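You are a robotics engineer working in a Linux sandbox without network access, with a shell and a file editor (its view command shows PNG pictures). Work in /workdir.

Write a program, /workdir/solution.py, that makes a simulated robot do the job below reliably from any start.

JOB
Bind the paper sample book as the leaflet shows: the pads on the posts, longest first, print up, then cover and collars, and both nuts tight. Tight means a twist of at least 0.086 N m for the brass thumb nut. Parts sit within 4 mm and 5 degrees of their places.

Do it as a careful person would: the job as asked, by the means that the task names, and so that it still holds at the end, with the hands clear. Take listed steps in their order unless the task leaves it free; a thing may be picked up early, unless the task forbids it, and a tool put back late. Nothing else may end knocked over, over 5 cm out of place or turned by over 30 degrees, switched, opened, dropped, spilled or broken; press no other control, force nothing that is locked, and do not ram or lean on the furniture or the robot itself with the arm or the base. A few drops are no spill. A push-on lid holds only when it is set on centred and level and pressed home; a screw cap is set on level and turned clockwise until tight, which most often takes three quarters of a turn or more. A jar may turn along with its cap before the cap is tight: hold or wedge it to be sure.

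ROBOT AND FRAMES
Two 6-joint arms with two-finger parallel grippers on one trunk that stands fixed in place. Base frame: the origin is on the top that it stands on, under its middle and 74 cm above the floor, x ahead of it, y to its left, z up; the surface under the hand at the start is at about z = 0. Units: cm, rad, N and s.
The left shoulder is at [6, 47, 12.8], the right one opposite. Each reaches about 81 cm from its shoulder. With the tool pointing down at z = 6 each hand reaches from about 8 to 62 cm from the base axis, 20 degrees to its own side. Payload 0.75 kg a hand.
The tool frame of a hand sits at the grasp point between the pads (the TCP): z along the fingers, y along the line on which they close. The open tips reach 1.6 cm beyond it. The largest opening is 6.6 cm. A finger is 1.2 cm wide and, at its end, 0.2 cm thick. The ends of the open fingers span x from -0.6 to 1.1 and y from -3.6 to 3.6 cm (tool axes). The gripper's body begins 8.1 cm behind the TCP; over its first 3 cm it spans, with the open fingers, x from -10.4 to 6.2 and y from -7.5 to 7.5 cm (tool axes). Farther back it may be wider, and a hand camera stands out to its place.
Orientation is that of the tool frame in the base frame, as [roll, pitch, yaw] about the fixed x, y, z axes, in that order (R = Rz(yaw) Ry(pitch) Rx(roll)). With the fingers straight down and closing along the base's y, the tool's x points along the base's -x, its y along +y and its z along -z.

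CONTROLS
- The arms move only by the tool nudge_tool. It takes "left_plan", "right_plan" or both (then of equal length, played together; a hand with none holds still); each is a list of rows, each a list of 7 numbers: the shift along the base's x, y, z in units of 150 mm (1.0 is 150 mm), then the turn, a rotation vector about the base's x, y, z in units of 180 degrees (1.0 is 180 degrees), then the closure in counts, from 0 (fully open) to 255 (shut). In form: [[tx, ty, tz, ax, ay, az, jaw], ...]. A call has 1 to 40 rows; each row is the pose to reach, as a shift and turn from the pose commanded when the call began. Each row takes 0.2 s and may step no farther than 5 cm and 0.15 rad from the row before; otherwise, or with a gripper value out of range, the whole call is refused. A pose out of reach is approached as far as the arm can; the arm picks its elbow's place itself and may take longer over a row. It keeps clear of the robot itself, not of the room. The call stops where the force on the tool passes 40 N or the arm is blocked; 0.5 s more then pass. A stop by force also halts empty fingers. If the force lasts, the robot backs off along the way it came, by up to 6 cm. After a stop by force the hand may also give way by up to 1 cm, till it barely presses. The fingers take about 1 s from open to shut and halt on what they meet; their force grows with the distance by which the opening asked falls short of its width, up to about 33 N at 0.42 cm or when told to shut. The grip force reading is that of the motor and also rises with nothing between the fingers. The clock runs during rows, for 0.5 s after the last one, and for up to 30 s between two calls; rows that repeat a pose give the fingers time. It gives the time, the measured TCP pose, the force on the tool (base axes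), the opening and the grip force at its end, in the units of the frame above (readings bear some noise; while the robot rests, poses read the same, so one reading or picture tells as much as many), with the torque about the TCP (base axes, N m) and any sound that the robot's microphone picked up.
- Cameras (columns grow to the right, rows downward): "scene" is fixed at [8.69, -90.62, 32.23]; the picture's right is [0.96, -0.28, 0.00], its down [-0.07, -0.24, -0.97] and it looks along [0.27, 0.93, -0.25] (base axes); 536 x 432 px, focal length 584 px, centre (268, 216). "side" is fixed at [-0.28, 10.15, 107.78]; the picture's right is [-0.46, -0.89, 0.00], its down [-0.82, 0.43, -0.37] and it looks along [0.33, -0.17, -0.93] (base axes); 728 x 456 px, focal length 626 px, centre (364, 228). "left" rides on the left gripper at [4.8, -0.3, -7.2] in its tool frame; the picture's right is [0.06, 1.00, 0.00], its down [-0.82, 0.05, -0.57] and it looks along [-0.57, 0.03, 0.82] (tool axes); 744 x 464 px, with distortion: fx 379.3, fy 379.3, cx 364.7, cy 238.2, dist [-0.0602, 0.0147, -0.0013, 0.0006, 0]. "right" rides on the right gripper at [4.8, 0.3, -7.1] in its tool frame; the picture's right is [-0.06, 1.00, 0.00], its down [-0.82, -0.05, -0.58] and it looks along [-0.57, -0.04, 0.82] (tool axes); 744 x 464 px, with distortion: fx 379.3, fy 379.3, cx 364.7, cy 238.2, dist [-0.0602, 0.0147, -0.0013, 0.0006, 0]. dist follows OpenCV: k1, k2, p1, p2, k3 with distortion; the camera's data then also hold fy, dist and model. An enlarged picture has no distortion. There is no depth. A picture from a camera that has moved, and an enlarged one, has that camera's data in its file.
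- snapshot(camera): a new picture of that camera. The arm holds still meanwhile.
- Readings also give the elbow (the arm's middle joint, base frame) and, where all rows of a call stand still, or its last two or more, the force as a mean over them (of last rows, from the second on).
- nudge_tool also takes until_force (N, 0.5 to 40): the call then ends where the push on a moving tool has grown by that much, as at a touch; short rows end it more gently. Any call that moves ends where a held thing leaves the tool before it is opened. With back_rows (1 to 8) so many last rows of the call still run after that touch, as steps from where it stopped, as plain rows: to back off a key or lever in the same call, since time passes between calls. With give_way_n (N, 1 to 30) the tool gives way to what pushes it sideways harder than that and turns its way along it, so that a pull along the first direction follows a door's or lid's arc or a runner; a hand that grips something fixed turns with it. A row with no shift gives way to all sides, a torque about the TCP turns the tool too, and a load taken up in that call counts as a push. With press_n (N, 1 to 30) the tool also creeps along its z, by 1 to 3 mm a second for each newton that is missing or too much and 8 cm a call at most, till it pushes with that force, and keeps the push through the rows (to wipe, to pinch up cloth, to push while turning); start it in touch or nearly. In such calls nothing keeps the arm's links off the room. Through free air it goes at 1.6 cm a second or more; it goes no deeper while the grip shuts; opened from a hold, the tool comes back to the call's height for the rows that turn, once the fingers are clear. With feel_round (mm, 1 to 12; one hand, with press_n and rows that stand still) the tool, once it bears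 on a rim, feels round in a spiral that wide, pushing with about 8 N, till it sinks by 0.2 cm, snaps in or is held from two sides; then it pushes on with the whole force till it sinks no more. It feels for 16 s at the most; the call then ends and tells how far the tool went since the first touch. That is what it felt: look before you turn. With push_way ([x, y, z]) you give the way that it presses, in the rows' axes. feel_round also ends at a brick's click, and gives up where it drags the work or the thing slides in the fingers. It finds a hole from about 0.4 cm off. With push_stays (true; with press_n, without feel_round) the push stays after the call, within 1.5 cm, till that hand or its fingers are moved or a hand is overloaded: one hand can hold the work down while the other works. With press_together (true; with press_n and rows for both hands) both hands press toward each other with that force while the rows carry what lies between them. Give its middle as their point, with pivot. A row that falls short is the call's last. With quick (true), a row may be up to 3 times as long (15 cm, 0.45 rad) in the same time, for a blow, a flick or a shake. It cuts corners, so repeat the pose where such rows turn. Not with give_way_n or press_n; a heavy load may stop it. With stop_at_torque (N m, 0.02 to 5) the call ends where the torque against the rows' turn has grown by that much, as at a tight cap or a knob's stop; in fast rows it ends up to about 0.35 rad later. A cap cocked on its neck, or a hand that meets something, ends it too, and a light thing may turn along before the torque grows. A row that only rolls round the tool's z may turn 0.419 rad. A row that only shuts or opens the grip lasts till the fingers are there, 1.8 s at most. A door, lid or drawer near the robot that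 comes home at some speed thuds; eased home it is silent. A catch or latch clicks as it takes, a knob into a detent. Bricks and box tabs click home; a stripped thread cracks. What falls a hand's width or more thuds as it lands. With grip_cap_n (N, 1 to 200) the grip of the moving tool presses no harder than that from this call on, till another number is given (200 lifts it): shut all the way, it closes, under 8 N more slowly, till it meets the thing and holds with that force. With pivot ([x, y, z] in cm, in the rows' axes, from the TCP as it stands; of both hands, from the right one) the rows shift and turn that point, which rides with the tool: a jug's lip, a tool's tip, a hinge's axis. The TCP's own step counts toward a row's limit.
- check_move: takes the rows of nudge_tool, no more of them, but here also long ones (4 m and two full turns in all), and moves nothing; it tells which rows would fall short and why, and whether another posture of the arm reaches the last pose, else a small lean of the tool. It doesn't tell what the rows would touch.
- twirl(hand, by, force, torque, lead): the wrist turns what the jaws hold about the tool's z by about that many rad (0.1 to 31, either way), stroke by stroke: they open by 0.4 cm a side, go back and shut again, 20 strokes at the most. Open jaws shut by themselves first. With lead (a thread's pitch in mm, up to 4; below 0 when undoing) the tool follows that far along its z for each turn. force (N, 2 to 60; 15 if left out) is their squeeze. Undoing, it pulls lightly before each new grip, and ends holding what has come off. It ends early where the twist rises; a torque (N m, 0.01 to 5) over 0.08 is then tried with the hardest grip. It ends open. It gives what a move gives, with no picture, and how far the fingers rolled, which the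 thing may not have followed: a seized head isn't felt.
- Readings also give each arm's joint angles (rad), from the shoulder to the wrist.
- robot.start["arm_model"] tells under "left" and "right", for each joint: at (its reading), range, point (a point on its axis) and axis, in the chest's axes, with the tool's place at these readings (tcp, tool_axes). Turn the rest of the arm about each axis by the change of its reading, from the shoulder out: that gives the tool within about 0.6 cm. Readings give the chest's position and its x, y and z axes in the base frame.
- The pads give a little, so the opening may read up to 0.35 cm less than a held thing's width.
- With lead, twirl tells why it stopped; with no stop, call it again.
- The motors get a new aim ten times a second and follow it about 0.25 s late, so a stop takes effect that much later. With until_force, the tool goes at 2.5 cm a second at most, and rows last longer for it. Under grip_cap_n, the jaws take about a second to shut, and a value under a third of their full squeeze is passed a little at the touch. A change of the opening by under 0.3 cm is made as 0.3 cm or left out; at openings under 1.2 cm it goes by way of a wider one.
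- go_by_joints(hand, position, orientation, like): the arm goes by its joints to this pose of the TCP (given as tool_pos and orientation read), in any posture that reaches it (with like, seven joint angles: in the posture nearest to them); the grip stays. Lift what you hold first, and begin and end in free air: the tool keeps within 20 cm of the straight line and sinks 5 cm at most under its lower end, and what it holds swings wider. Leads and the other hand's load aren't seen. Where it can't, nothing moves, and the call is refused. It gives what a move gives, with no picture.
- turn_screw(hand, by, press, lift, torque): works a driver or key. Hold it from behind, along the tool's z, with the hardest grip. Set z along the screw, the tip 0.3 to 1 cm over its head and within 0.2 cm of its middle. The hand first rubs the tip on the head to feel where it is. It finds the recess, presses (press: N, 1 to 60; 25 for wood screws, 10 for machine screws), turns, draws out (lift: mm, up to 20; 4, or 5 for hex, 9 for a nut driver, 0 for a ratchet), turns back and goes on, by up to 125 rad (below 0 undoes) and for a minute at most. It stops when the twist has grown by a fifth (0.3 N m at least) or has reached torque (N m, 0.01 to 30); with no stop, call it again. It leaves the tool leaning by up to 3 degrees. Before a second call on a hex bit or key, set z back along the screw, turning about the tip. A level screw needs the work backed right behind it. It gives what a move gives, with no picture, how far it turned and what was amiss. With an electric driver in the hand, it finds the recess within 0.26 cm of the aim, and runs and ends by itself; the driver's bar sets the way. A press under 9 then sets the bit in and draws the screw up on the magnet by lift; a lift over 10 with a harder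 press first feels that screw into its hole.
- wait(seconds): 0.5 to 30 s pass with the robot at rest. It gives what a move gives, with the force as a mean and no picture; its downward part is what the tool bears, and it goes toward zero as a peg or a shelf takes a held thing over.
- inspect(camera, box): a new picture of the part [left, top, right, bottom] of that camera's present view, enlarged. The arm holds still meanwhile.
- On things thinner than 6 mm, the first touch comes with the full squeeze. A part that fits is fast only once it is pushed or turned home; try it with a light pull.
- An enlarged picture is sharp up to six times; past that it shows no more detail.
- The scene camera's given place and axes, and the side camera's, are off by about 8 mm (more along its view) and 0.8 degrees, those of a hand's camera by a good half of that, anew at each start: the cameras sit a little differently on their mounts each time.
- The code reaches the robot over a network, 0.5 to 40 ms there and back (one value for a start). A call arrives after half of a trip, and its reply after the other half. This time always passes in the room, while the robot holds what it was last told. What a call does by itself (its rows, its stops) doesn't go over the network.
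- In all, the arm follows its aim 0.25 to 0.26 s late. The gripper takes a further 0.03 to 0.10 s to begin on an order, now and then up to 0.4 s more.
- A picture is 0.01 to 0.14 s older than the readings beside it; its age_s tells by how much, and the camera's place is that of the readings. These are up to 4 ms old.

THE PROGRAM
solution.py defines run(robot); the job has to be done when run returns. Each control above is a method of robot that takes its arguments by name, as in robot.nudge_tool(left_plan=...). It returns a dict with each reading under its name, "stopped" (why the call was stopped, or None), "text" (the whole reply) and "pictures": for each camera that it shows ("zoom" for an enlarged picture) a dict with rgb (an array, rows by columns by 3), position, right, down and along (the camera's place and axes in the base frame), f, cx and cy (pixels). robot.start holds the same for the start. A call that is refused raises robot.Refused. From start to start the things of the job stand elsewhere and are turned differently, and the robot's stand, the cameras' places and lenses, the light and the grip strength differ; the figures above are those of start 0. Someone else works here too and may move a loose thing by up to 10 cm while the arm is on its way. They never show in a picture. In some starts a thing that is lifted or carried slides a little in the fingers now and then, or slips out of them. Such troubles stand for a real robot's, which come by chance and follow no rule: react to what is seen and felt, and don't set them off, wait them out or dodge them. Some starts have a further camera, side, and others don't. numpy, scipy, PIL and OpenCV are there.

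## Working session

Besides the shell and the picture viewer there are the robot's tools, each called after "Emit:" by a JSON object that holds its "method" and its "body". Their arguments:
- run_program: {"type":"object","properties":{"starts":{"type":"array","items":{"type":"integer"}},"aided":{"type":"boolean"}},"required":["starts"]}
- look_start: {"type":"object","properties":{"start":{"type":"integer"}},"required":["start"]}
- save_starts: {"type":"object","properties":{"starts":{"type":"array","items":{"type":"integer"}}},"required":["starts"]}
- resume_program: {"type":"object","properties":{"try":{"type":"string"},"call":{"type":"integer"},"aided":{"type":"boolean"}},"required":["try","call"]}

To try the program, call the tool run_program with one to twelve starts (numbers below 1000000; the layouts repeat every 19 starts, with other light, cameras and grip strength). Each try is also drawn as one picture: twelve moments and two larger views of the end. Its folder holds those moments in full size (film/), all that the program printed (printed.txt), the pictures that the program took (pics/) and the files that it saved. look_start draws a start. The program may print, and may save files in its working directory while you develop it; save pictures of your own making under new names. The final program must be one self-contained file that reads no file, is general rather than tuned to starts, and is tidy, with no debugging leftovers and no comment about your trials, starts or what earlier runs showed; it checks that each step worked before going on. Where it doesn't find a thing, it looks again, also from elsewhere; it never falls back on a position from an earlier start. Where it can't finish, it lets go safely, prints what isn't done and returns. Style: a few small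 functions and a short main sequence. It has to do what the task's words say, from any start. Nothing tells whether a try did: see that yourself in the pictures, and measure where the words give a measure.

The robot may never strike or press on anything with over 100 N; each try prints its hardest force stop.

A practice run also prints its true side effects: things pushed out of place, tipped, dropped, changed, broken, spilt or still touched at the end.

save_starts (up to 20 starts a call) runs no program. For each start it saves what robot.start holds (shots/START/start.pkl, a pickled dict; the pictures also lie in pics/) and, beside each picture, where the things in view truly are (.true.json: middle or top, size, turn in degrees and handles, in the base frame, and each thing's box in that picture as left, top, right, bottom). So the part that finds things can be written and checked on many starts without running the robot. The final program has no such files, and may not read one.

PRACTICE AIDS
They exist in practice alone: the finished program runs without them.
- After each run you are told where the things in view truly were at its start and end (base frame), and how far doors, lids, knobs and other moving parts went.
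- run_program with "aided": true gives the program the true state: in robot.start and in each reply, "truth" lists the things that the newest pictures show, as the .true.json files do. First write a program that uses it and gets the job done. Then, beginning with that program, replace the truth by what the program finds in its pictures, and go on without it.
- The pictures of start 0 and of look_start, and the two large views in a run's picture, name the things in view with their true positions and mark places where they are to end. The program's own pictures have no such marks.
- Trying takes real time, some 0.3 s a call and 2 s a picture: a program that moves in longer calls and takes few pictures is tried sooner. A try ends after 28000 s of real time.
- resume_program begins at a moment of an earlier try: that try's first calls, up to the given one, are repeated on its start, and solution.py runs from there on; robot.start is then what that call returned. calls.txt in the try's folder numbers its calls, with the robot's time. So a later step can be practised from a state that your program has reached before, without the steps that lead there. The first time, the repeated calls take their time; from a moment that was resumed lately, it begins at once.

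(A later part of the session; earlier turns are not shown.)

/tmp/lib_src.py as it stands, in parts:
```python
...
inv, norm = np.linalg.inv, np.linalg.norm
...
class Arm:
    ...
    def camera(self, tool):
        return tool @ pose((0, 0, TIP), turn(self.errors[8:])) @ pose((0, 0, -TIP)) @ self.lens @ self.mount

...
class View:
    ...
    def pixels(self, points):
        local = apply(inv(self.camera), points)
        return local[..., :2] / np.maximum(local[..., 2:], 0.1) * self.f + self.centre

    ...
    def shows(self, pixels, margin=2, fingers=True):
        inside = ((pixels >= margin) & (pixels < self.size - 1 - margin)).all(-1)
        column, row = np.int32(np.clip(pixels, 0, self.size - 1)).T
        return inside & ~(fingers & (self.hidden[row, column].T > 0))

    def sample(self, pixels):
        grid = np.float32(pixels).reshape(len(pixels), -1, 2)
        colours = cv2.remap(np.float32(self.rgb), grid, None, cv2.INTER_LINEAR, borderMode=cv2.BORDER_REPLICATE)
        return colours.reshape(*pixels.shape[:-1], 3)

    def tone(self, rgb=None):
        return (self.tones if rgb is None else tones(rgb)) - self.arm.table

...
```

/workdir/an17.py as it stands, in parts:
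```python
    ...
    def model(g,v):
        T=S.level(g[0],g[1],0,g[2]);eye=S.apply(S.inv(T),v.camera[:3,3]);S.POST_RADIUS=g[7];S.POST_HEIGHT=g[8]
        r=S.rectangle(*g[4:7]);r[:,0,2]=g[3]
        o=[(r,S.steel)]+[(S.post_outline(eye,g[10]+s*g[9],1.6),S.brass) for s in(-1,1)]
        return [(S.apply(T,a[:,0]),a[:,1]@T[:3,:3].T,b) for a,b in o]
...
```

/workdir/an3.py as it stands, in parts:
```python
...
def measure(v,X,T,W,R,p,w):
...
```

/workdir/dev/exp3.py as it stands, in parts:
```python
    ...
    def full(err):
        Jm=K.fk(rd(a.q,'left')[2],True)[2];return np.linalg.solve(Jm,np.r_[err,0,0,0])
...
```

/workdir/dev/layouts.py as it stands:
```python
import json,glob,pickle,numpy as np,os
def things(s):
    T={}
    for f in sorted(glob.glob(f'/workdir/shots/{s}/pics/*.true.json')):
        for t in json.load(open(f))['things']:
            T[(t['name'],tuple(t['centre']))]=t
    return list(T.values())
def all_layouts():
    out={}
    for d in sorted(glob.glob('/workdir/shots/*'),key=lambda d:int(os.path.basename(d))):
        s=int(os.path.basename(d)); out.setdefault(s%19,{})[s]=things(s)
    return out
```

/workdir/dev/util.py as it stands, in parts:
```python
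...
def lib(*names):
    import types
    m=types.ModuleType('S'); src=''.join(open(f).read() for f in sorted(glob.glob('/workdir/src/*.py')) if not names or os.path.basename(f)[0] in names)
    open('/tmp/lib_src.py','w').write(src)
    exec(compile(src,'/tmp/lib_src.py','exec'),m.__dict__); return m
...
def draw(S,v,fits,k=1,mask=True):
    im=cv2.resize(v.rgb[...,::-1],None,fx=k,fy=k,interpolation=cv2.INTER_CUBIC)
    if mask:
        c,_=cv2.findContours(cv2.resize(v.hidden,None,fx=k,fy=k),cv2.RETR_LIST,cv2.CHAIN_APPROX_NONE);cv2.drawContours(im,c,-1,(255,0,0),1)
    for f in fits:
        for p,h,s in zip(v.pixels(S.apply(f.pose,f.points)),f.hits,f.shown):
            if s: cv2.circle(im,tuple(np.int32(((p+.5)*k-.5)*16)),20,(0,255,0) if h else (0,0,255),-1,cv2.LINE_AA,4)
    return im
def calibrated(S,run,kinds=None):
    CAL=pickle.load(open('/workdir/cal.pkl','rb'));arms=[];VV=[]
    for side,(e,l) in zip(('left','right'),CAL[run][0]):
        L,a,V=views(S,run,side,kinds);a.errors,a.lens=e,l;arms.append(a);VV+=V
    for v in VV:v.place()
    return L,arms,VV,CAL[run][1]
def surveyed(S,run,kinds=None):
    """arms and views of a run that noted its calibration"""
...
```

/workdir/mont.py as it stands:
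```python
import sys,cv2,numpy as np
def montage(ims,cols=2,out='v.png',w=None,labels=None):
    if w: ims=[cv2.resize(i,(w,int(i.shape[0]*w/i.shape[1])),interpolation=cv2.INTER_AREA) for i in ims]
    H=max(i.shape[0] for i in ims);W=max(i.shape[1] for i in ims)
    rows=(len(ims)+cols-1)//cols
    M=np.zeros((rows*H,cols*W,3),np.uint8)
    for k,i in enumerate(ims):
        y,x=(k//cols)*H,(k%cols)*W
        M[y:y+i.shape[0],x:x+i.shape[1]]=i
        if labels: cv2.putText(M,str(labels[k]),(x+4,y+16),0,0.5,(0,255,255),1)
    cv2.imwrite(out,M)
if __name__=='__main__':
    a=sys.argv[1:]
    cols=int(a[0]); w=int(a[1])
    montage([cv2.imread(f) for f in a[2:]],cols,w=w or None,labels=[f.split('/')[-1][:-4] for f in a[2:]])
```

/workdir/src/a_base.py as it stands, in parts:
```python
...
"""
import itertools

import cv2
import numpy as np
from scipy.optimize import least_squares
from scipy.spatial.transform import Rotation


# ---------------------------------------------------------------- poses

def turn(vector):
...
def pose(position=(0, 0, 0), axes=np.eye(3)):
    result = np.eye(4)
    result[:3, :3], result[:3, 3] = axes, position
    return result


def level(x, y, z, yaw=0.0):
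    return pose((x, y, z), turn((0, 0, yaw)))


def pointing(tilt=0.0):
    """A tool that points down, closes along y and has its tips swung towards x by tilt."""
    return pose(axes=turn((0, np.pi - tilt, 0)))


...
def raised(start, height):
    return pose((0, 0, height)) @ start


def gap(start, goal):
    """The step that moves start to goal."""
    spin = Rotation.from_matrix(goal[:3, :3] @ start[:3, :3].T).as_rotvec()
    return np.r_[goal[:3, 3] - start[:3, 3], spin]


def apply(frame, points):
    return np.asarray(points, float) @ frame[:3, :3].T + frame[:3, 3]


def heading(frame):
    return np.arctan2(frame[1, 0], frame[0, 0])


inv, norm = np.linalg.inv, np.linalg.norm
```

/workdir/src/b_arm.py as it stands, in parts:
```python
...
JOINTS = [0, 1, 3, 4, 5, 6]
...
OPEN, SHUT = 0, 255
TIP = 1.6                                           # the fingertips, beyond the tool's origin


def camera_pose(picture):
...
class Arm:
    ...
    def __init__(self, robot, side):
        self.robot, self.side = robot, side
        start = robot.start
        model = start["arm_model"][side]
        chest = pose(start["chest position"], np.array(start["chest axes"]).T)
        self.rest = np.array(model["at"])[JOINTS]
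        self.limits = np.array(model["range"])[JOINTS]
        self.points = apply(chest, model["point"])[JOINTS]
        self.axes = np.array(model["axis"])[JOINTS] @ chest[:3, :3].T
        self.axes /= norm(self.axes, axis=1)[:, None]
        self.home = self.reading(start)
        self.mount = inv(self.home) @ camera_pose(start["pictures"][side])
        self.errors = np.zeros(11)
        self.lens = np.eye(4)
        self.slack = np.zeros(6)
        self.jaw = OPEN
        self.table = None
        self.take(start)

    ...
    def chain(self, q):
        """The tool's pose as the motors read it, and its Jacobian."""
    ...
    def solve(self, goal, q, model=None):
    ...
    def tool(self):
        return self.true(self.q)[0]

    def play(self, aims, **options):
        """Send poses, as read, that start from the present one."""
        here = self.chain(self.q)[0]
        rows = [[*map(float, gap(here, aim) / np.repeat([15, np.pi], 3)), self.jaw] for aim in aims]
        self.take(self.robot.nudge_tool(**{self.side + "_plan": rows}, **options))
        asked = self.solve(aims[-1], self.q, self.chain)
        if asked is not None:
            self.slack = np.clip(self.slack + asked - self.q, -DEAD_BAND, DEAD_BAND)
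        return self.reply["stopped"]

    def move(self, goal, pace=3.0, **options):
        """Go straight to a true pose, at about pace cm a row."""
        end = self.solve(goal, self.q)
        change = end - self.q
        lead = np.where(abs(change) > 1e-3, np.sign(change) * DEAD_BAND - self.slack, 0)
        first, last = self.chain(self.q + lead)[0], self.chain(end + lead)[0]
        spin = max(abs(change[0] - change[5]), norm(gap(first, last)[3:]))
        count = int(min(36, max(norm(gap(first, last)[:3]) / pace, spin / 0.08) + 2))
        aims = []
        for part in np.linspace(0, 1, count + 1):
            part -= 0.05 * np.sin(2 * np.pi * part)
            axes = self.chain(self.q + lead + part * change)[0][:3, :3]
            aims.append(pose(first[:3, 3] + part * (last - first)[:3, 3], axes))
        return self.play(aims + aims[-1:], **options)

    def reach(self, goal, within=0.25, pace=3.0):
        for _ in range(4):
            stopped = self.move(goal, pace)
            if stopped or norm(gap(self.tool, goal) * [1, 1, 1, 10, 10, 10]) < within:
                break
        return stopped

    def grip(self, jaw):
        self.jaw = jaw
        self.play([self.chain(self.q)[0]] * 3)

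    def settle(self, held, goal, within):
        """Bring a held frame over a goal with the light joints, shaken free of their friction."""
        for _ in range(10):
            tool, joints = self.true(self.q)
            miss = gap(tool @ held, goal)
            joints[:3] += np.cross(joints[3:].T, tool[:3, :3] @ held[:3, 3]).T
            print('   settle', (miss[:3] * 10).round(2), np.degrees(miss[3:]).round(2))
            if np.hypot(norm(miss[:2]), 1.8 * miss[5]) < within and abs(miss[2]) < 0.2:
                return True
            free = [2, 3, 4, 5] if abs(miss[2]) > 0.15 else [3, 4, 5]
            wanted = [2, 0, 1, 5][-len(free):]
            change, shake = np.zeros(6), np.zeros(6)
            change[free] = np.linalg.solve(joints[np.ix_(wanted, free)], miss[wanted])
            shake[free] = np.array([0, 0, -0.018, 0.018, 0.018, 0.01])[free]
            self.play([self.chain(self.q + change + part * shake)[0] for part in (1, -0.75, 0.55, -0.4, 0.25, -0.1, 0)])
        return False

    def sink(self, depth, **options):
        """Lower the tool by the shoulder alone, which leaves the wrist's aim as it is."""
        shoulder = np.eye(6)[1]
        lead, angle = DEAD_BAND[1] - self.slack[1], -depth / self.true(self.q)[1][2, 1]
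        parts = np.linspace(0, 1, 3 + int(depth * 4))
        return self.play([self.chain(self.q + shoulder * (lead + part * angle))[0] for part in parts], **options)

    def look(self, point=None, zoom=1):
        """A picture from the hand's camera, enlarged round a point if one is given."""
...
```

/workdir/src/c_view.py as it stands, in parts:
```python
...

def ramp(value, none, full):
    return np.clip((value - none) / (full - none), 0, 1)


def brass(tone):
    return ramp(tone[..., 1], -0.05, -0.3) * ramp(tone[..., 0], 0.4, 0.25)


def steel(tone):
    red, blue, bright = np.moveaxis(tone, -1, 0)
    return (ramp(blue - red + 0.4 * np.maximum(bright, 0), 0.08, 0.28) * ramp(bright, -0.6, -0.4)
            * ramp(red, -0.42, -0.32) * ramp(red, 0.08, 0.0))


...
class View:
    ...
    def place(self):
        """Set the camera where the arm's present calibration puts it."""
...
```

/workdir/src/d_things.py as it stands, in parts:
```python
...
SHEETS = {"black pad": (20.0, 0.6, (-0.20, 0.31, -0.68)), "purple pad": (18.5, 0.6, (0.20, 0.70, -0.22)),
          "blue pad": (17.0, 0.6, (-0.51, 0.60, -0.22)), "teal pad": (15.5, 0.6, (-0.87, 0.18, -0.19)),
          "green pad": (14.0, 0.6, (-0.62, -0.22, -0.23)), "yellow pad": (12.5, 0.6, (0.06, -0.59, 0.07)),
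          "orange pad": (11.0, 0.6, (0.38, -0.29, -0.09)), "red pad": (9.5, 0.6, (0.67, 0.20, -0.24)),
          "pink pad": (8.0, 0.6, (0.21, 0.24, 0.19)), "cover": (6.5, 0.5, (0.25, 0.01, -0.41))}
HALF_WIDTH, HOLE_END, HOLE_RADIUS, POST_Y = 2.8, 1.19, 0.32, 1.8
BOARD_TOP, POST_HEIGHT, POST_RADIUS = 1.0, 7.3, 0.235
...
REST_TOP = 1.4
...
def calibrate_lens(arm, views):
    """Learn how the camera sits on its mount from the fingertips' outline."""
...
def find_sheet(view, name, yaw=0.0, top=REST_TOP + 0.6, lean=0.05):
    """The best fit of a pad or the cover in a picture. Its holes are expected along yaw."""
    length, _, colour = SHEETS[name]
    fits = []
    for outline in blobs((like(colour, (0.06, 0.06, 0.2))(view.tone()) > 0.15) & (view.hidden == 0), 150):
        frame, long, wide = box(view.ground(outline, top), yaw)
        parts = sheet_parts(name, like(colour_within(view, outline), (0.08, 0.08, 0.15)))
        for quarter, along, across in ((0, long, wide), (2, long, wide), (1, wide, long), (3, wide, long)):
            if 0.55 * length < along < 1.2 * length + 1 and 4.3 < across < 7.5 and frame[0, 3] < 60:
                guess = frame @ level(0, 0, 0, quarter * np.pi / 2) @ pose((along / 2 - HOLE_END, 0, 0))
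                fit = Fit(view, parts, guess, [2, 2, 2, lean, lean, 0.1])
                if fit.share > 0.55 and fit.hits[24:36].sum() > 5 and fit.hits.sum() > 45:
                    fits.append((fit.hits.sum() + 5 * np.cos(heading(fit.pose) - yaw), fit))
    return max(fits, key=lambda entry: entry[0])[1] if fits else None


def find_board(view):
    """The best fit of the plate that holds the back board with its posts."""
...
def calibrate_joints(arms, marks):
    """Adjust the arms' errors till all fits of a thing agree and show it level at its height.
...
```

View /workdir/v.png

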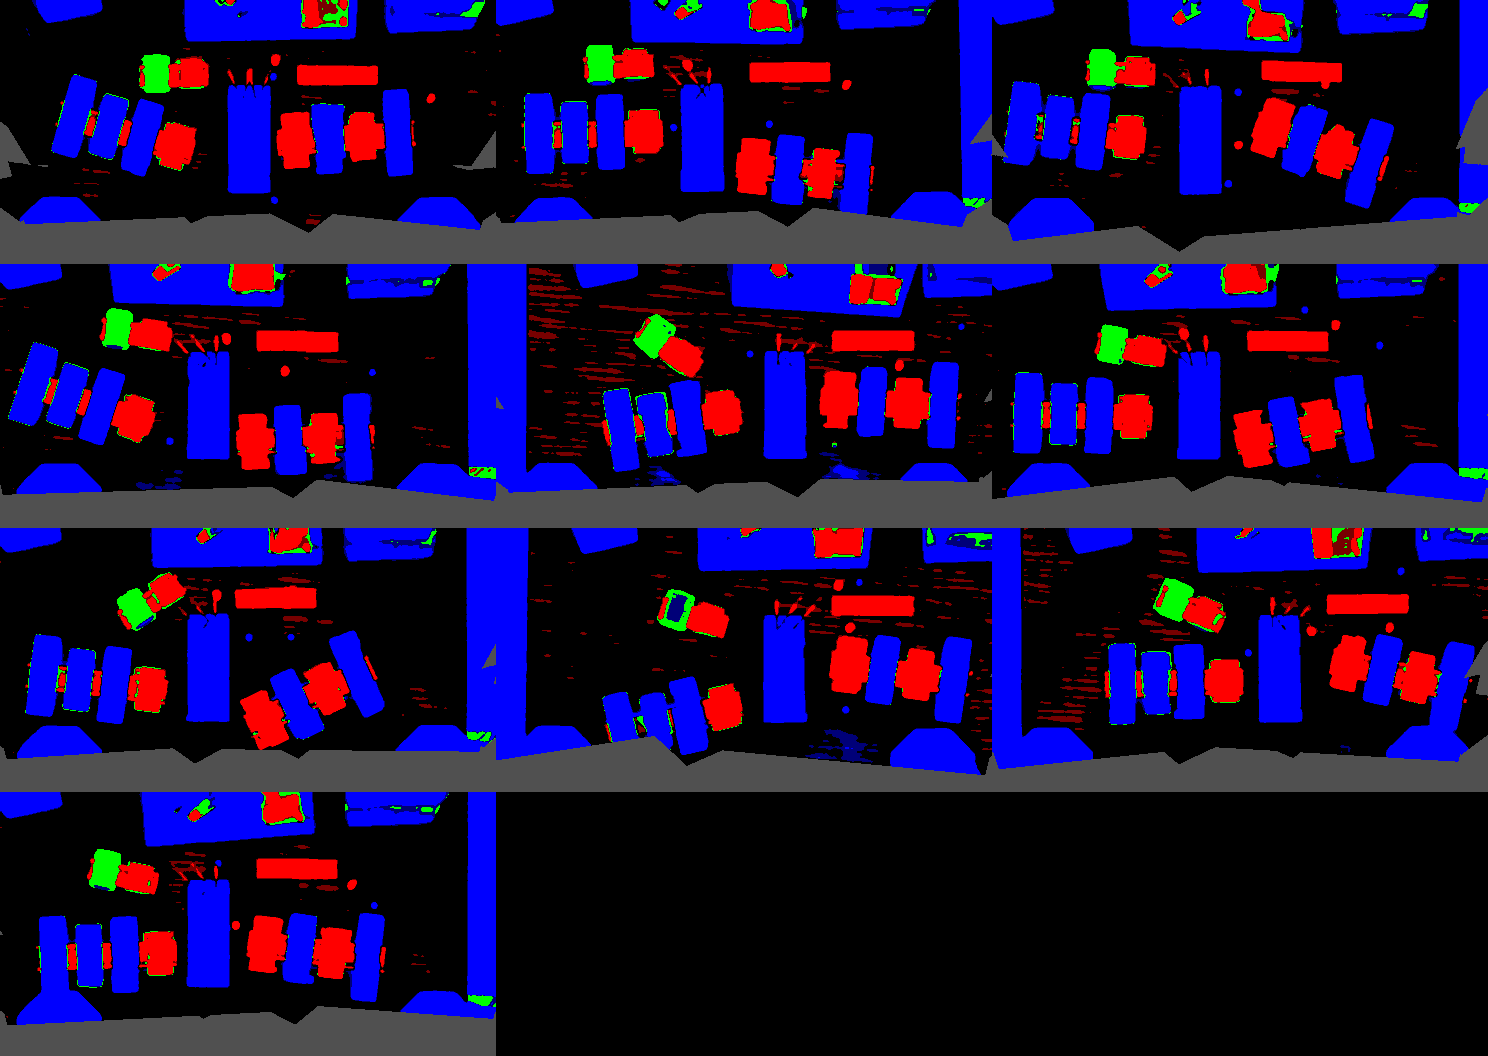

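```bash
cd /workdir && cat > an24.py <<'EOF'
import sys,time;sys.path.insert(0,'dev')
from util import *
from layouts import all_layouts
S=lib();A=all_layouts()
CELL=.25
X,Y=np.meshgrid(np.arange(-5,75,CELL),np.arange(-75,75,CELL),indexing='ij')
def mosaic(V,f,h):
    P=np.dstack([X,Y,0*X+h]);acc=0;W=1e-12
    for v in V:
        px=v.pixels(P);w=v.shows(px,6)*(30/np.linalg.norm(P-v.camera[:3,3],axis=2))**8;acc=acc+f(v.tone(v.sample(px)))*w;W=W+w
    return acc/W
r=np.hypot(*np.meshgrid(*[np.arange(-8,9)*CELL]*2))
def peaks(m,inner,outer):
    k=(r<inner)/(r<inner).sum()-1.0*((r>outer)&(r<outer+.5))/((r>outer)&(r<outer+.5)).sum()
    sc=cv2.filter2D(m,-1,k);ok=(sc==cv2.dilate(sc,np.ones((7,7))))&(sc>.1)&(X<58)&(abs(Y)<62)
    return sorted(zip(sc[ok],X[ok],Y[ok]),reverse=True)
runs=[('runs/011_start%d'%s,s) for s in range(38,48)]+[('runs/009_start%d'%s,s) for s in (32,33,35,37)]
for run,s in runs:
    L,arms,V,pl=surveyed(S,run) if '011' in run else calibrated(S,run,['survey'])
    T=[t for q in A[s%19].values() for t in q]
    out=''
    for name,f,h,i,o in(('steel',S.steel,.6,.7,1.0),('brass',S.brass,.9,.7,1.3)):
        tr=np.array([t['centre'][:2] for t in T if t['name'].startswith(name)])
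        out+=' | '+' '.join('%.2f%s'%(sc,'(%.1f)'%np.hypot(*(tr-(x,y)).T).min() if np.hypot(*(tr-(x,y)).T).min()<1.5 else '@%.0f,%.0f'%(x,y)) for sc,x,y in peaks(mosaic(V,f,h),i,o)[:5])
    print(s,out)
EOF
time python an24.py
```

```text
38  | 0.92(0.3) 0.85(0.3) 0.62@44,-4 0.61@11,-40 0.59@44,4 | 0.99(0.3) 0.96(0.4) 0.61@25,-10 0.58@25,-14 0.50@36,-9
39  | 0.85(0.9) 0.83(0.6) 0.64@12,-39 0.55@19,6 0.54@14,-56 | 0.96(1.2) 0.95(0.8) 0.60@18,-4 0.59@30,-5 0.57@19,0
40  | 0.85(0.1) 0.83(0.1) 0.72@28,-55 0.66@34,-55 0.64@12,-40 | 0.97(0.1) 0.91(0.2) 0.60@28,-8 0.54@29,-4 0.50@56,-11
41  | 0.93(0.5) 0.75(0.5) 0.64@10,-39 0.57@10,38 0.55@16,-56 | 0.98(0.3) 0.98(0.4) 0.59@16,-4 0.57@16,0 0.56@28,-3
42  | 0.78(0.2) 0.78@21,-22 0.71(0.4) 0.60@10,58 0.54@18,-14 | 0.99(0.4) 0.71@57,-27 0.65@56,-37 0.61@26,-21 0.59@26,-25
43  | 0.86(0.5) 0.81(0.6) 0.68@10,-38 0.58@20,37 0.55@18,6 | 0.97(0.5) 0.95(0.3) 0.60@17,-7 0.57@28,-4 0.55@16,-2
44  | 0.89(0.2) 0.85(0.2) 0.67@31,-61 0.57@18,14 0.57@21,-32 | 0.95(0.1) 0.70(0.7) 0.66@12,-4 0.56@24,-3 0.53@14,-9
45  | 0.88(0.6) 0.70(0.6) 0.55@9,58 0.53@7,-40 0.51@19,-50 | 0.99(0.3) 0.97(0.3) 0.56@26,-27 0.55@26,-23 0.54@37,-29
46  | 0.85(0.3) 0.81(0.4) 0.68@10,-38 0.55@7,60 0.54@18,-6 | 0.98(0.3) 0.98(0.1) 0.60@26,-28 0.56@38,-26 0.56@38,-30
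47  | 0.89(0.4) 0.74(0.3) 0.68@16,-55 0.60@12,-40 0.56@30,-55 | 0.99(0.2) 0.97(0.5) 0.58@22,-6 0.56@22,-2 0.55@34,-7
32  | 0.90(0.2) 0.83(0.3) 0.56@9,-38 0.56@44,11 0.55@44,14 | 0.99(0.1) 0.97(0.2) 0.54@28,-7 0.50@17,-4 0.46@29,-4
33  | 0.80(0.5) 0.78(0.2) 0.67@43,-4 0.62@43,4 0.59@18,4 | 0.96(0.3) 0.95(0.7) 0.74@24,-16 0.66@24,-11 0.61@36,-17
35  | 0.91(0.2) 0.67(0.3) 0.64@15,-32 0.54@44,11 0.53@54,-14 | 1.00(0.3) 1.00(0.4) 0.86@56,-11 0.60@26,-8 0.60@22,-8
37  | 0.83(0.5) 0.80(0.6) 0.65@32,60 0.64@10,-38 0.60@13,56 | 1.00(0.5) 0.94(0.6) 0.60@27,-30 0.59@39,-26 0.59@39,-31
real	0m9.629s
user	0m9.126s
sys	0m0.574s
```

```bash
cd /workdir && cat > an25.py <<'EOF'
import sys,time;sys.path.insert(0,'dev')
from util import *
S=lib();ims=[]
for s,p in ((42,(21.2,-22.5,.6)),(45,(21.1,-25.4,.3)),(41,(22.2,19.7,.3)),(44,(49.1,-10.1,1.4))):
    L,arms,V,pl=surveyed(S,'runs/011_start%d'%s);n=0
    for v in V[5:]+V[:5]:
        c=v.pixels(np.array([p]))
        if v.shows(c,20)[0] and n<6:
            c=np.int32(c[0]);ims.append(cv2.resize(v.rgb[c[1]-20:c[1]+20,c[0]-20:c[0]+20,::-1],None,fx=5,fy=5,interpolation=cv2.INTER_CUBIC));n+=1
    ims+=[np.zeros((200,200,3),np.uint8)]*(6-n)
montage(ims,6)
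EOF
python an25.py
```

```text
(no output)
```

View /workdir/v.png

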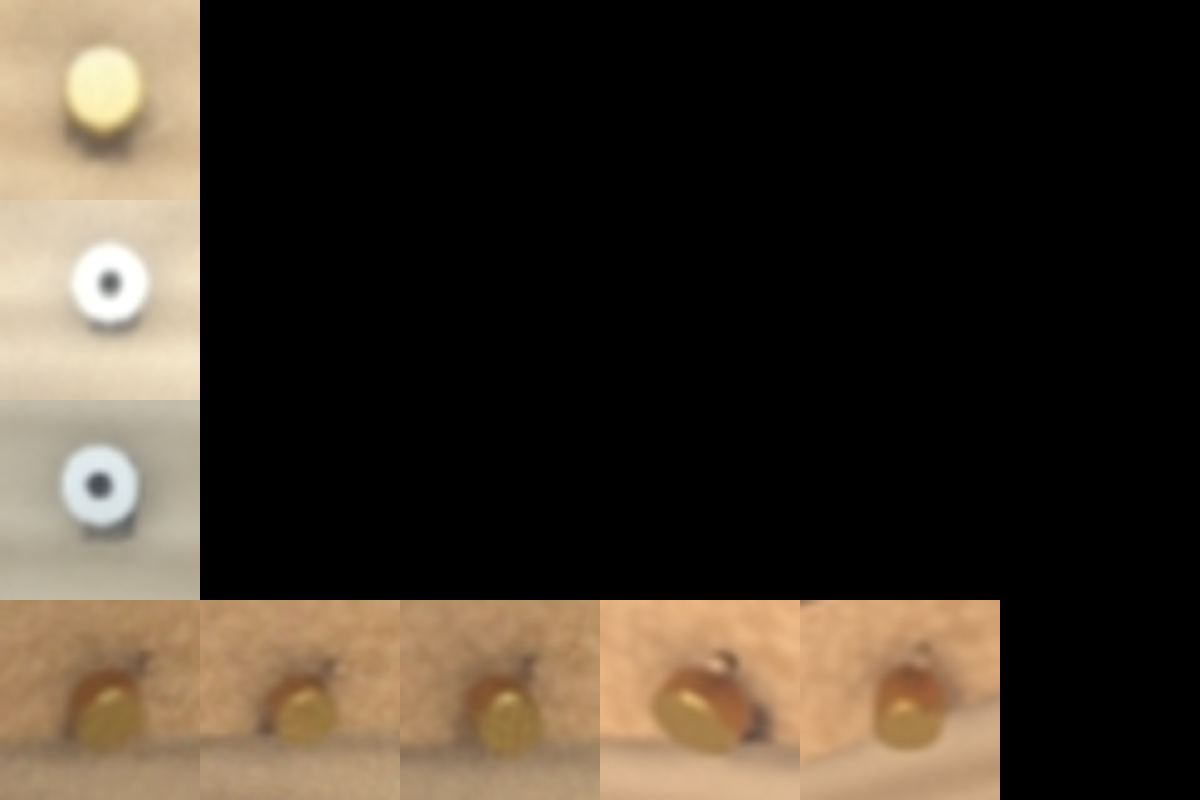

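```bash
cd /workdir && cat > an26.py <<'EOF'
import sys,time;sys.path.insert(0,'dev')
from util import *
from layouts import all_layouts
import matplotlib
EOF
cat > an26.py <<'EOF'
import sys,time;sys.path.insert(0,'dev')
from util import *
from layouts import all_layouts
S=lib();A=all_layouts()
runs=[('runs/011_start%d'%s,s) for s in range(38,48)]
R={'steel':[],'brass':[]}
for run,s in runs:
    L,arms,V,pl=surveyed(S,run)
    T={(t['name'],round(t['centre'][0]/2),round(t['centre'][1]/2)):t for q in A[s%19].values() for t in q}
    off=pl['board'][:2,3]-np.array([40.5,round(pl['board'][1,3]/5)*5]) if 'board' in pl else 0
    for t in T.values():
        k=t['name'][:5]
        if k not in R:continue
        for v in V:
            p=np.array([*(t['centre'][:2]+off),t['foot_top_z'][1]])+np.array([(np.cos(a),np.sin(a),0) for a in range(12)])*.45
            c=v.pixels(p)
            if v.shows(c,8).all(): R[k].append((*np.median(v.tone(v.sample(c[None]))[0],0),s))
for k in R:
    a=np.array(R[k]);print(k,len(a));print(np.percentile(a[:,:3],[5,25,50,75,95],axis=0).T);print(a[np.argsort(-a[:,2])[:6]])
EOF
python an26.py
```

```text
steel 71
[[-0.136 -0.128 -0.122 -0.11  -0.089]
 [ 0.138  0.162  0.177  0.182  0.19 ]
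 [-0.196 -0.106 -0.057  0.005  0.362]]
[[-0.096  0.145  0.42  41.   ]
 [-0.108  0.14   0.407 38.   ]
 [-0.082  0.146  0.405 45.   ]
 [-0.108  0.15   0.404 38.   ]
 [-0.113  0.14   0.32  40.   ]
 [-0.117  0.156  0.157 40.   ]]
brass 81
[[ 0.053  0.075  0.084  0.091  0.107]
 [-0.42  -0.392 -0.367 -0.332 -0.241]
 [-0.404 -0.301 -0.256 -0.214 -0.123]]
[[-0.099 -0.01   0.373 42.   ]
 [ 0.107 -0.383 -0.095 43.   ]
 [ 0.038 -0.121 -0.117 41.   ]
 [ 0.106 -0.367 -0.122 44.   ]
 [ 0.089 -0.368 -0.123 38.   ]
 [ 0.091 -0.356 -0.162 44.   ]]
```

```bash
cd /workdir && cp -r src src_v1 && python - <<'EOF'
import re
p='src/a_base.py';s=open(p).read()
s=s.replace("import itertools\n\n","").replace("from scipy.optimize import least_squares\n","")
s=s.replace('''# ---------------------------------------------------------------- poses
''','''class Mishap(Exception):
    """A step did not come off."""


def check(good, trouble):
    if not good:
        raise Mishap(trouble)


# ---------------------------------------------------------------- poses
''')
s=s.replace('''def apply(frame, points):
    return np.asarray(points, float) @ frame[:3, :3].T + frame[:3, 3]


def heading(frame):
    return np.arctan2(frame[1, 0], frame[0, 0])
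''','''def apply(frame, points):
    return np.asarray(points, float) @ frame[:3, :3].T + frame[:3, 3]


def heading(frame):
    return np.arctan2(frame[..., 1, 0], frame[..., 0, 0])


def wrapped(angle):
    return (angle + np.pi) % (2 * np.pi) - np.pi


def ramp(value, none, full):
    return np.clip((value - none) / (full - none), 0, 1)
''')
open(p,'w').write(s)

p='src/c_view.py';s=open(p).read()
s=s.replace('''def ramp(value, none, full):
    return np.clip((value - none) / (full - none), 0, 1)


''','')
s=s.replace('''    return ramp(tone[..., 1], -0.05, -0.3) * ramp(tone[..., 0], 0.4, 0.25)
''','''    red, blue, _ = np.moveaxis(tone, -1, 0)
    glare = ramp(blue + 1.5 * red, -0.05, -0.12)
    return np.maximum(ramp(blue, -0.05, -0.3), glare) * ramp(red, 0.4, 0.25) * ramp(red, -0.3, -0.2)
''')
s=s.replace('''* ramp(red, -0.42, -0.32) * ramp(red, 0.08, 0.0))''','''* ramp(blue, 0.03, 0.1) * ramp(red, -0.42, -0.32) * ramp(red, 0.08, 0.0))''')
open(p,'w').write(s)

p='src/b_arm.py';s=open(p).read()
s=s.replace('''TIP = 1.6                                           # the fingertips, beyond the tool's origin
''','''TIP = 1.6                                           # the fingertips, beyond the tool's origin
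STRETCH = 59.8                                      # from shoulder to wrist, at the most
''')
s=s.replace('''        self.limits = np.array(model["range"])[JOINTS]
''','')
s=s.replace('''        self.mount = inv''','''        self.wrist = apply(inv(self.home), self.points[4])
        self.mount = inv''')
s=s.replace('''    def play(self, aims''','''    def bearings(self, tools):
        """For poses of the tool: the way from shoulder to wrist, its azimuth, and the hand's roll."""
        way = tools[..., :3, :3] @ self.wrist + tools[..., :3, 3] - self.points[1]
        azimuth = np.arctan2(way[..., 1], way[..., 0])
        return way, azimuth, wrapped(azimuth - heading(tools) - np.pi)

    def strain(self, tools):
        """How awkward poses of the tool are. Infinite where they are out of reach."""
        way, azimuth, roll = self.bearings(tools)
        stretch = norm(way, axis=-1)
        cost = ramp(stretch, 55, STRETCH) ** 2 + ramp(norm(way[..., :2], axis=-1), 25, 12) + 0.1 * (roll - azimuth / 2) ** 2
        return np.where((stretch < STRETCH) & (abs(roll) < 2.7), cost, np.inf)

    def posture(self, goal):
        """The joint angles that reach a true pose, or come as near to it as they can."""
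        way, azimuth, roll = self.bearings(goal)
        spare = np.sqrt((STRETCH + 0.1) ** 2 - way[2] ** 2) / norm(way[:2]) - 1
        return self.solve(pose((*way[:2] * min(spare, 0), 0)) @ goal, np.array([azimuth, 0.3, 1.5, 0, 1.3, roll]))

    def play(self, aims''')
s=s.replace('''        end = self.solve(goal, self.q)
''','''        end = self.posture(goal)
        check(end is not None, "a pose is out of reach")
''')
s=s.replace('''        return self.reply["stopped"]
''','''        check(not self.reply["stopped"], self.reply["stopped"])
''')
s=s.replace("        return self.play(aims + aims[-1:], **options)","        self.play(aims + aims[-1:], **options)")
s=s.replace('''            stopped = self.move(goal, pace)
            if stopped or norm(gap(self.tool, goal) * [1, 1, 1, 10, 10, 10]) < within:
                break
        return stopped
''','''            self.move(goal, pace)
            if norm(gap(self.tool, goal) * [1, 1, 1, 10, 10, 10]) < within:
                break

    def lower(self, goal):
        """Go gently down to a pose, or until the hand rests on something."""
        self.reach(raised(goal, 1.6))
        for _ in range(3):
            height = self.tool[2, 3]
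            self.move(goal, 0.5)
            if not goal[2, 3] + 0.08 < self.tool[2, 3] < height - 0.05:
                break
''')
s=s.replace("            print('   settle', (miss[:3] * 10).round(2), np.degrees(miss[3:]).round(2))\n","")
s=s.replace("        return self.play([self.chain(self.q + shoulder","        self.play([self.chain(self.q + shoulder")
open(p,'w').write(s)
EOF
cat > src/e_survey.py <<'EOF'


# ---------------------------------------------------------------- the table

CELL = 0.25
GRID = np.dstack(np.meshgrid(np.arange(-10, 75, CELL), np.arange(-75, 75, CELL), indexing="ij"))
TURNS = np.radians(np.arange(-180, 180, 15))


def mosaic(views, height, measure=lambda tone: tone):
    """What pictures show at each cell of a level plane, the nearer ones counting more."""
    points = np.dstack([GRID, np.full(GRID.shape[:2], height)])
    total, weights = 0, 1e-9
    for view in views:
        pixels = view.pixels(points)
        weight = np.atleast_3d(view.shows(pixels, 6) * (30 / norm(points - view.camera[:3, 3], axis=2)) ** 8)
        total, weights = total + weight * np.atleast_3d(measure(view.tone(view.sample(pixels)))), weights + weight
    return total / weights


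def cells(points):
    index = np.int32(np.round((points[..., :2] - GRID[0, 0]) / CELL))
    return tuple(np.moveaxis(np.clip(index, 0, np.array(GRID.shape[:2]) - 1), -1, 0))


def hand_points(opening):
    """Points on the fingers and on the underside of the gripper and its camera, in the tool's frame."""
    fingers = [(x * (1 + 0.15 * up) + 0.2, side * (opening / 2 + out * (0.25 + 0.62 * up)), TIP - up)
               for x in (-0.6, 0.6) for side in (-1, 1) for out in (0, 1) for up in (0, 0.6, 1.2, 2.4, 4, 6)]
    body = [(x, y, -8.1) for x in np.linspace(-10.4, 6.2, 9) for y in np.linspace(-7.5, 7.5, 8)]
    return np.array(fingers + body + [(x, y, -6.5) for x in (4, 6) for y in (-2.5, 0, 2.5)])


class Table:
    """Where the table is taken up, and how high."""

    def __init__(self, views, board, bases):
        red, blue, _ = np.moveaxis(cv2.GaussianBlur(mosaic(views, 0.3), (0, 0), 1), -1, 0)
        self.taken = (red - blue > 0.09) | (red - blue < -0.13) | (abs(red + 0.4 * blue) > 0.06)
        solid = cv2.morphologyEx(np.uint8(self.taken & (GRID[..., 0] > 50)), cv2.MORPH_CLOSE, np.ones((5, 5)))
        behind = np.maximum.accumulate(cv2.morphologyEx(solid, cv2.MORPH_OPEN, np.ones((36, 36))), 0)
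        self.tall = 3.0 * behind + 1.75 * CELL * np.cumsum(behind, 0)
        for centre, radius in [((0, 0), 5)] + [(base[:2], 7.5) for base in bases]:
            self.tall[norm(GRID - centre, axis=2) < radius] = 20
        x, y = np.moveaxis((GRID - board[:2, 3]) @ board[:2, :2], -1, 0)
        for length, top in [(0, 0)] + list(zip([sheet[0] for sheet in SHEETS.values()], STACK)):
            self.tall[(x > HOLE_END - length) & (x < HOLE_END) & (abs(y) < HALF_WIDTH)] = BOARD_TOP + top
        self.tall[(abs(x) < HOLE_END) & (abs(y) < HALF_WIDTH)] = BOARD_TOP + POST_HEIGHT + 0.5
        self.taken |= (self.tall > 0) | (GRID[..., 0] < 4)
        self.tall = cv2.dilate(self.tall, np.ones((7, 7)))

    def room(self, ignore=None):
        """How far each cell is from the nearest thing, but for a small one at a given place."""
        free = ~self.taken if ignore is None else ~self.taken | (norm(GRID - ignore[:2, 3], axis=2) < 1.35)
        return CELL * cv2.distanceTransform(np.uint8(free), cv2.DIST_L2, 5)

    def risk(self, tools, opening, room):
        """How near poses of the hand come to things. Infinite where they meet a tall one."""
        points = hand_points(opening) @ np.swapaxes(tools[..., :3, :3], -1, -2) + tools[..., None, :3, 3]
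        index, z = cells(points), points[..., 2]
        crowded = (ramp(room[index], 1.0, 0) * ramp(z, 2.6, 1.4)).sum(-1) / 8
        return np.where(((self.tall[index] > 0) & (self.tall[index] + 0.5 > z)).any(-1), np.inf, crowded)

    def clear_height(self, tools, points):
        """The height at which the tool, with these points on it, passes over everything on its way."""
        places = [apply(tool, points) - (0, 0, tool[2, 3]) for tool in tools]
        return max((np.maximum(self.tall[cells(place)], 2.2) + 1.6 - place[:, 2]).max() for place in places)


# ---------------------------------------------------------------- survey

# where the left hand's camera looks from: x, y, z, yaw and tilt in degrees
LOOKOUTS = [(24, 24, 40, 0, 20), (24, 24, 40, 0, 0), (24, 24, 40, 0, -22), (16, 34, 31, 20, 5), (20, 8, 30, -30, -5),
            (16, 22, 32, -80, -5)]


def lookout(arm, x, y, z, yaw, tilt):
    side = np.sign(arm.points[0, 1])
    arm.move(level(x, side * y, z, np.radians(side * yaw)) @ pointing(np.radians(tilt)) @ pose(-arm.mount[:3, 3]))
    return arm.look()


def park(arm):
    home = level(27, 0.85 * arm.points[0, 1], 25) @ pointing()
    if arm.tool[2, 3] < 12:
        arm.move(raised(arm.tool, 13 - arm.tool[2, 3]))
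    if norm(gap(arm.tool, home)) > 3:
        arm.move(home)


def look_round(arms):
    views = []
    for arm in arms:
        park(arm)
    for arm in arms:
        views += [lookout(arm, *place) for place in LOOKOUTS]
        park(arm)
    return views


def sightings(views):
    marks = []
    for view in views:
        marks += [(name, REST_TOP + SHEETS[name][1], find_sheet(view, name)) for name in SHEETS]
        marks.append(("board", BOARD_TOP, find_board(view)))
    return [mark for mark in marks if mark[2] and mark[2].share > 0.7]


def survey(arms):
    """Look over the table and calibrate both arms on what lies there. Returns places and pictures."""
    views = look_round(arms)
    for arm in arms:
        calibrate_lens(arm, [view for view in views if view.arm is arm])
    for _ in range(2):
        places = calibrate_joints(arms, sightings(views))
        for view in views:
            view.place()
    return places, views
EOF
python - <<'EOF'
p='/workdir/src/d_things.py';s=open(p).read()
s=s.replace("HALF_WIDTH, HOLE_END","STACK = np.cumsum([sheet[1] for sheet in SHEETS.values()])\nHALF_WIDTH, HOLE_END",1)
open(p,'w').write(s)
EOF
cat > an27.py <<'EOF'
import sys,time;sys.path.insert(0,'dev')
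from util import *
S=lib()
L,arms,V,pl=surveyed(S,'runs/011_start41')
print(pl.keys())
ims=[]
for v in V:
    f=S.find_board(v);print(None if f is None else (f.share,f.hits[:72].sum(),f.hits[72:].sum(),f.pose[:3,3]))
    ims.append(draw(S,v,[f] if f else []))
montage(ims,3,w=560)
EOF
python an27.py
```

```text
dict_keys(['pink pad', 'cover', 'purple pad', 'blue pad', 'green pad', 'red pad', 'board', 'black pad', 'orange pad', 'teal pad'])
None
None
(np.float64(0.9782608695652174), np.int64(53), np.int64(37), array([40.044,  9.968,  1.035]))
None
(np.float64(0.9047619047619048), np.int64(47), np.int64(29), array([40.129,  9.898,  1.002]))
None
None
None
None
None
```

View /workdir/v.png

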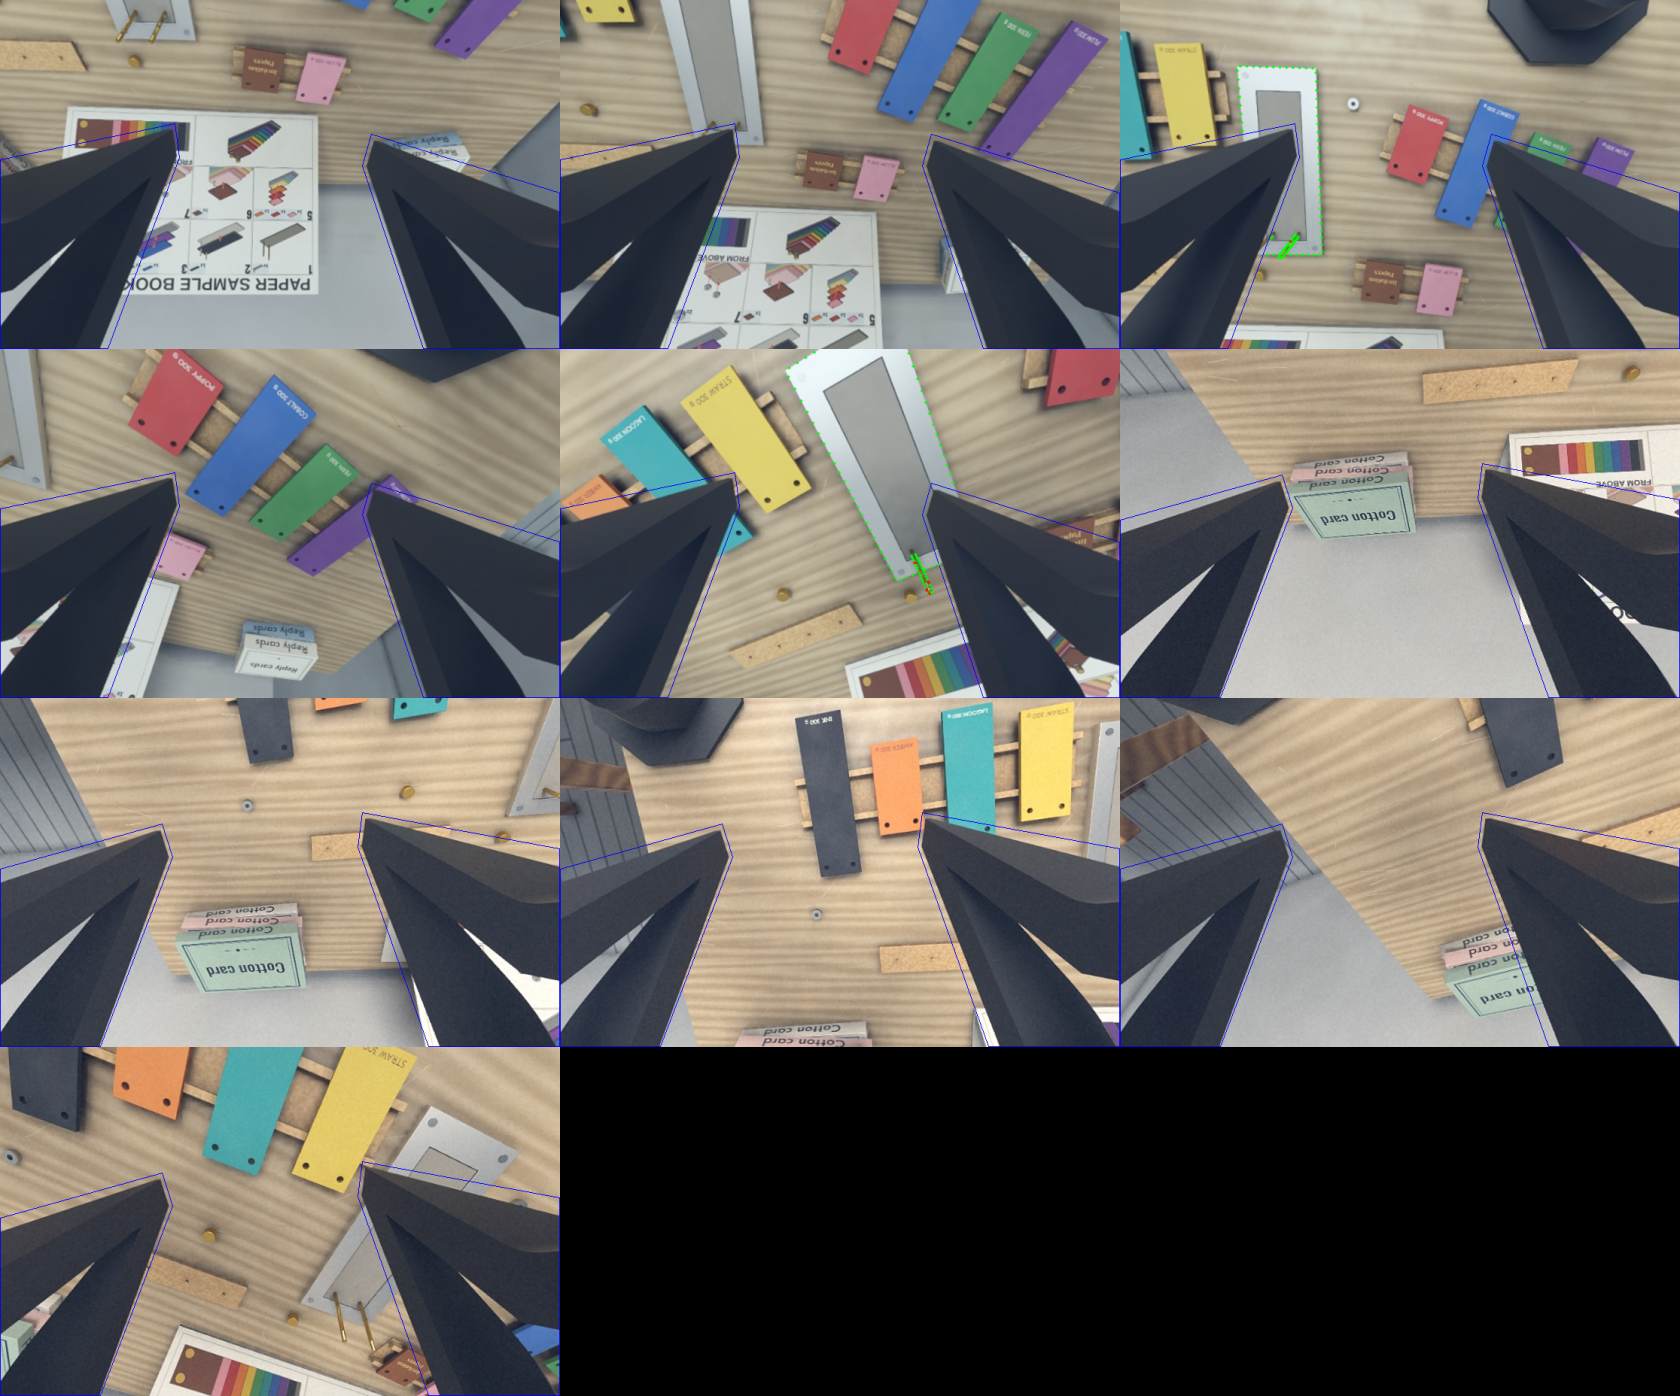

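```bash
cd /workdir && cat > an28.py <<'EOF'
import sys,time;sys.path.insert(0,'dev')
from util import *
from layouts import all_layouts
S=lib();A=all_layouts()
R={}
for s in range(38,48):
    L,arms,V,pl=surveyed(S,'runs/011_start%d'%s)
    for t in A[s%19][s%19]:
        n=t['name'].replace(' sample','').replace('leather ','')
        if n not in S.SHEETS: continue
        F=S.level(*t['centre'][:2],2,np.radians(t['yaw']+90))
        for v in V:
            c=v.pixels(S.apply(F,[(x,y,0) for x in np.linspace(-.4,.4,5)*t['size'][1] for y in (-1.5,0,1.5)]))
            if v.shows(c,8).all(): R.setdefault(n,[]).append((*(np.median(v.tone(v.sample(c[None]))[0],0)-S.SHEETS[n][2]),S.find_sheet(v,n) is not None,s))
for n,a in R.items():
    a=np.array(a);print(n,len(a),a[:,3].mean().round(2),a[:,:3].min(0),a[:,:3].max(0),'missed',[tuple(r[[0,1,2,4]].round(2).tolist()) for r in a[a[:,3]==0][:5]])
EOF
python an28.py
```

```text
black pad 6 1.0 [-0.02  -0.018 -0.11 ] [0.025 0.02  0.149] missed []
purple pad 5 1.0 [-0.014 -0.025 -0.104] [0.032 0.016 0.109] missed []
blue pad 10 1.0 [-0.028 -0.026 -0.112] [0.012 0.019 0.069] missed []
teal pad 8 1.0 [-0.006 -0.006 -0.116] [0.037 0.015 0.153] missed []
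green pad 11 1.0 [-0.015 -0.014 -0.164] [0.041 0.035 0.061] missed []
yellow pad 19 0.68 [-0.081 -0.035 -0.112] [0.004 0.176 0.119] missed [(-0.05, 0.13, 0.06, 41.0), (-0.05, 0.14, 0.09, 41.0), (-0.06, 0.12, 0.09, 41.0), (-0.05, 0.13, -0.03, 41.0), (-0.07, 0.18, 0.07, 42.0)]
orange pad 11 1.0 [-0.097 -0.037 -0.148] [0.022 0.042 0.154] missed []
red pad 15 1.0 [-0.024 -0.014 -0.062] [0.011 0.015 0.082] missed []
pink pad 39 0.97 [-0.133 -0.027 -0.177] [0.029 0.017 0.117] missed [(-0.13, -0.02, 0.11, 45.0)]
cover 36 1.0 [-0.03  -0.045 -0.164] [0.043 0.064 0.15 ] missed []
```

```bash
cd /workdir && sed -i 's/(0.06, -0.59, 0.07)/(0.03, -0.53, 0.07)/; s/(0.38, -0.29, -0.09)/(0.35, -0.29, -0.09)/; s/(0.21, 0.24, 0.19)/(0.16, 0.24, 0.17)/; s/like(colour, (0.06, 0.06, 0.2))/like(colour, (0.06, 0.08, 0.2))/' src/d_things.py && python an28.py | cut -c1-200
python - <<'EOF'
p='/workdir/src/e_survey.py';s=open(p).read()
a=s.index('LOOKOUTS = ');b=s.index('\n\n\ndef lookout')
s=s[:a]+'''LOOKOUTS = [(28, 24, 40, 0, 6), (30, 24, 40, 0, -22), (19, 26, 39, 0, -24), (18, 36, 31, 20, 0), (20, 8, 30, -30, -5),
            (16, 22, 32, -80, -8)]'''+s[b:]
open(p,'w').write(s)
EOF
```

```text
black pad 6 1.0 [-0.02  -0.018 -0.11 ] [0.025 0.02  0.149] missed []
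purple pad 5 1.0 [-0.014 -0.025 -0.104] [0.032 0.016 0.109] missed []
blue pad 10 1.0 [-0.028 -0.026 -0.112] [0.012 0.019 0.069] missed []
teal pad 8 1.0 [-0.006 -0.006 -0.116] [0.037 0.015 0.153] missed []
green pad 11 1.0 [-0.015 -0.014 -0.164] [0.041 0.035 0.061] missed []
yellow pad 19 1.0 [-0.051 -0.095 -0.112] [0.034 0.116 0.119] missed []
orange pad 11 1.0 [-0.067 -0.037 -0.148] [0.052 0.042 0.154] missed []
red pad 15 1.0 [-0.024 -0.014 -0.062] [0.011 0.015 0.082] missed []
pink pad 39 1.0 [-0.083 -0.027 -0.157] [0.079 0.017 0.137] missed []
cover 36 1.0 [-0.03  -0.045 -0.164] [0.043 0.064 0.15 ] missed []
```

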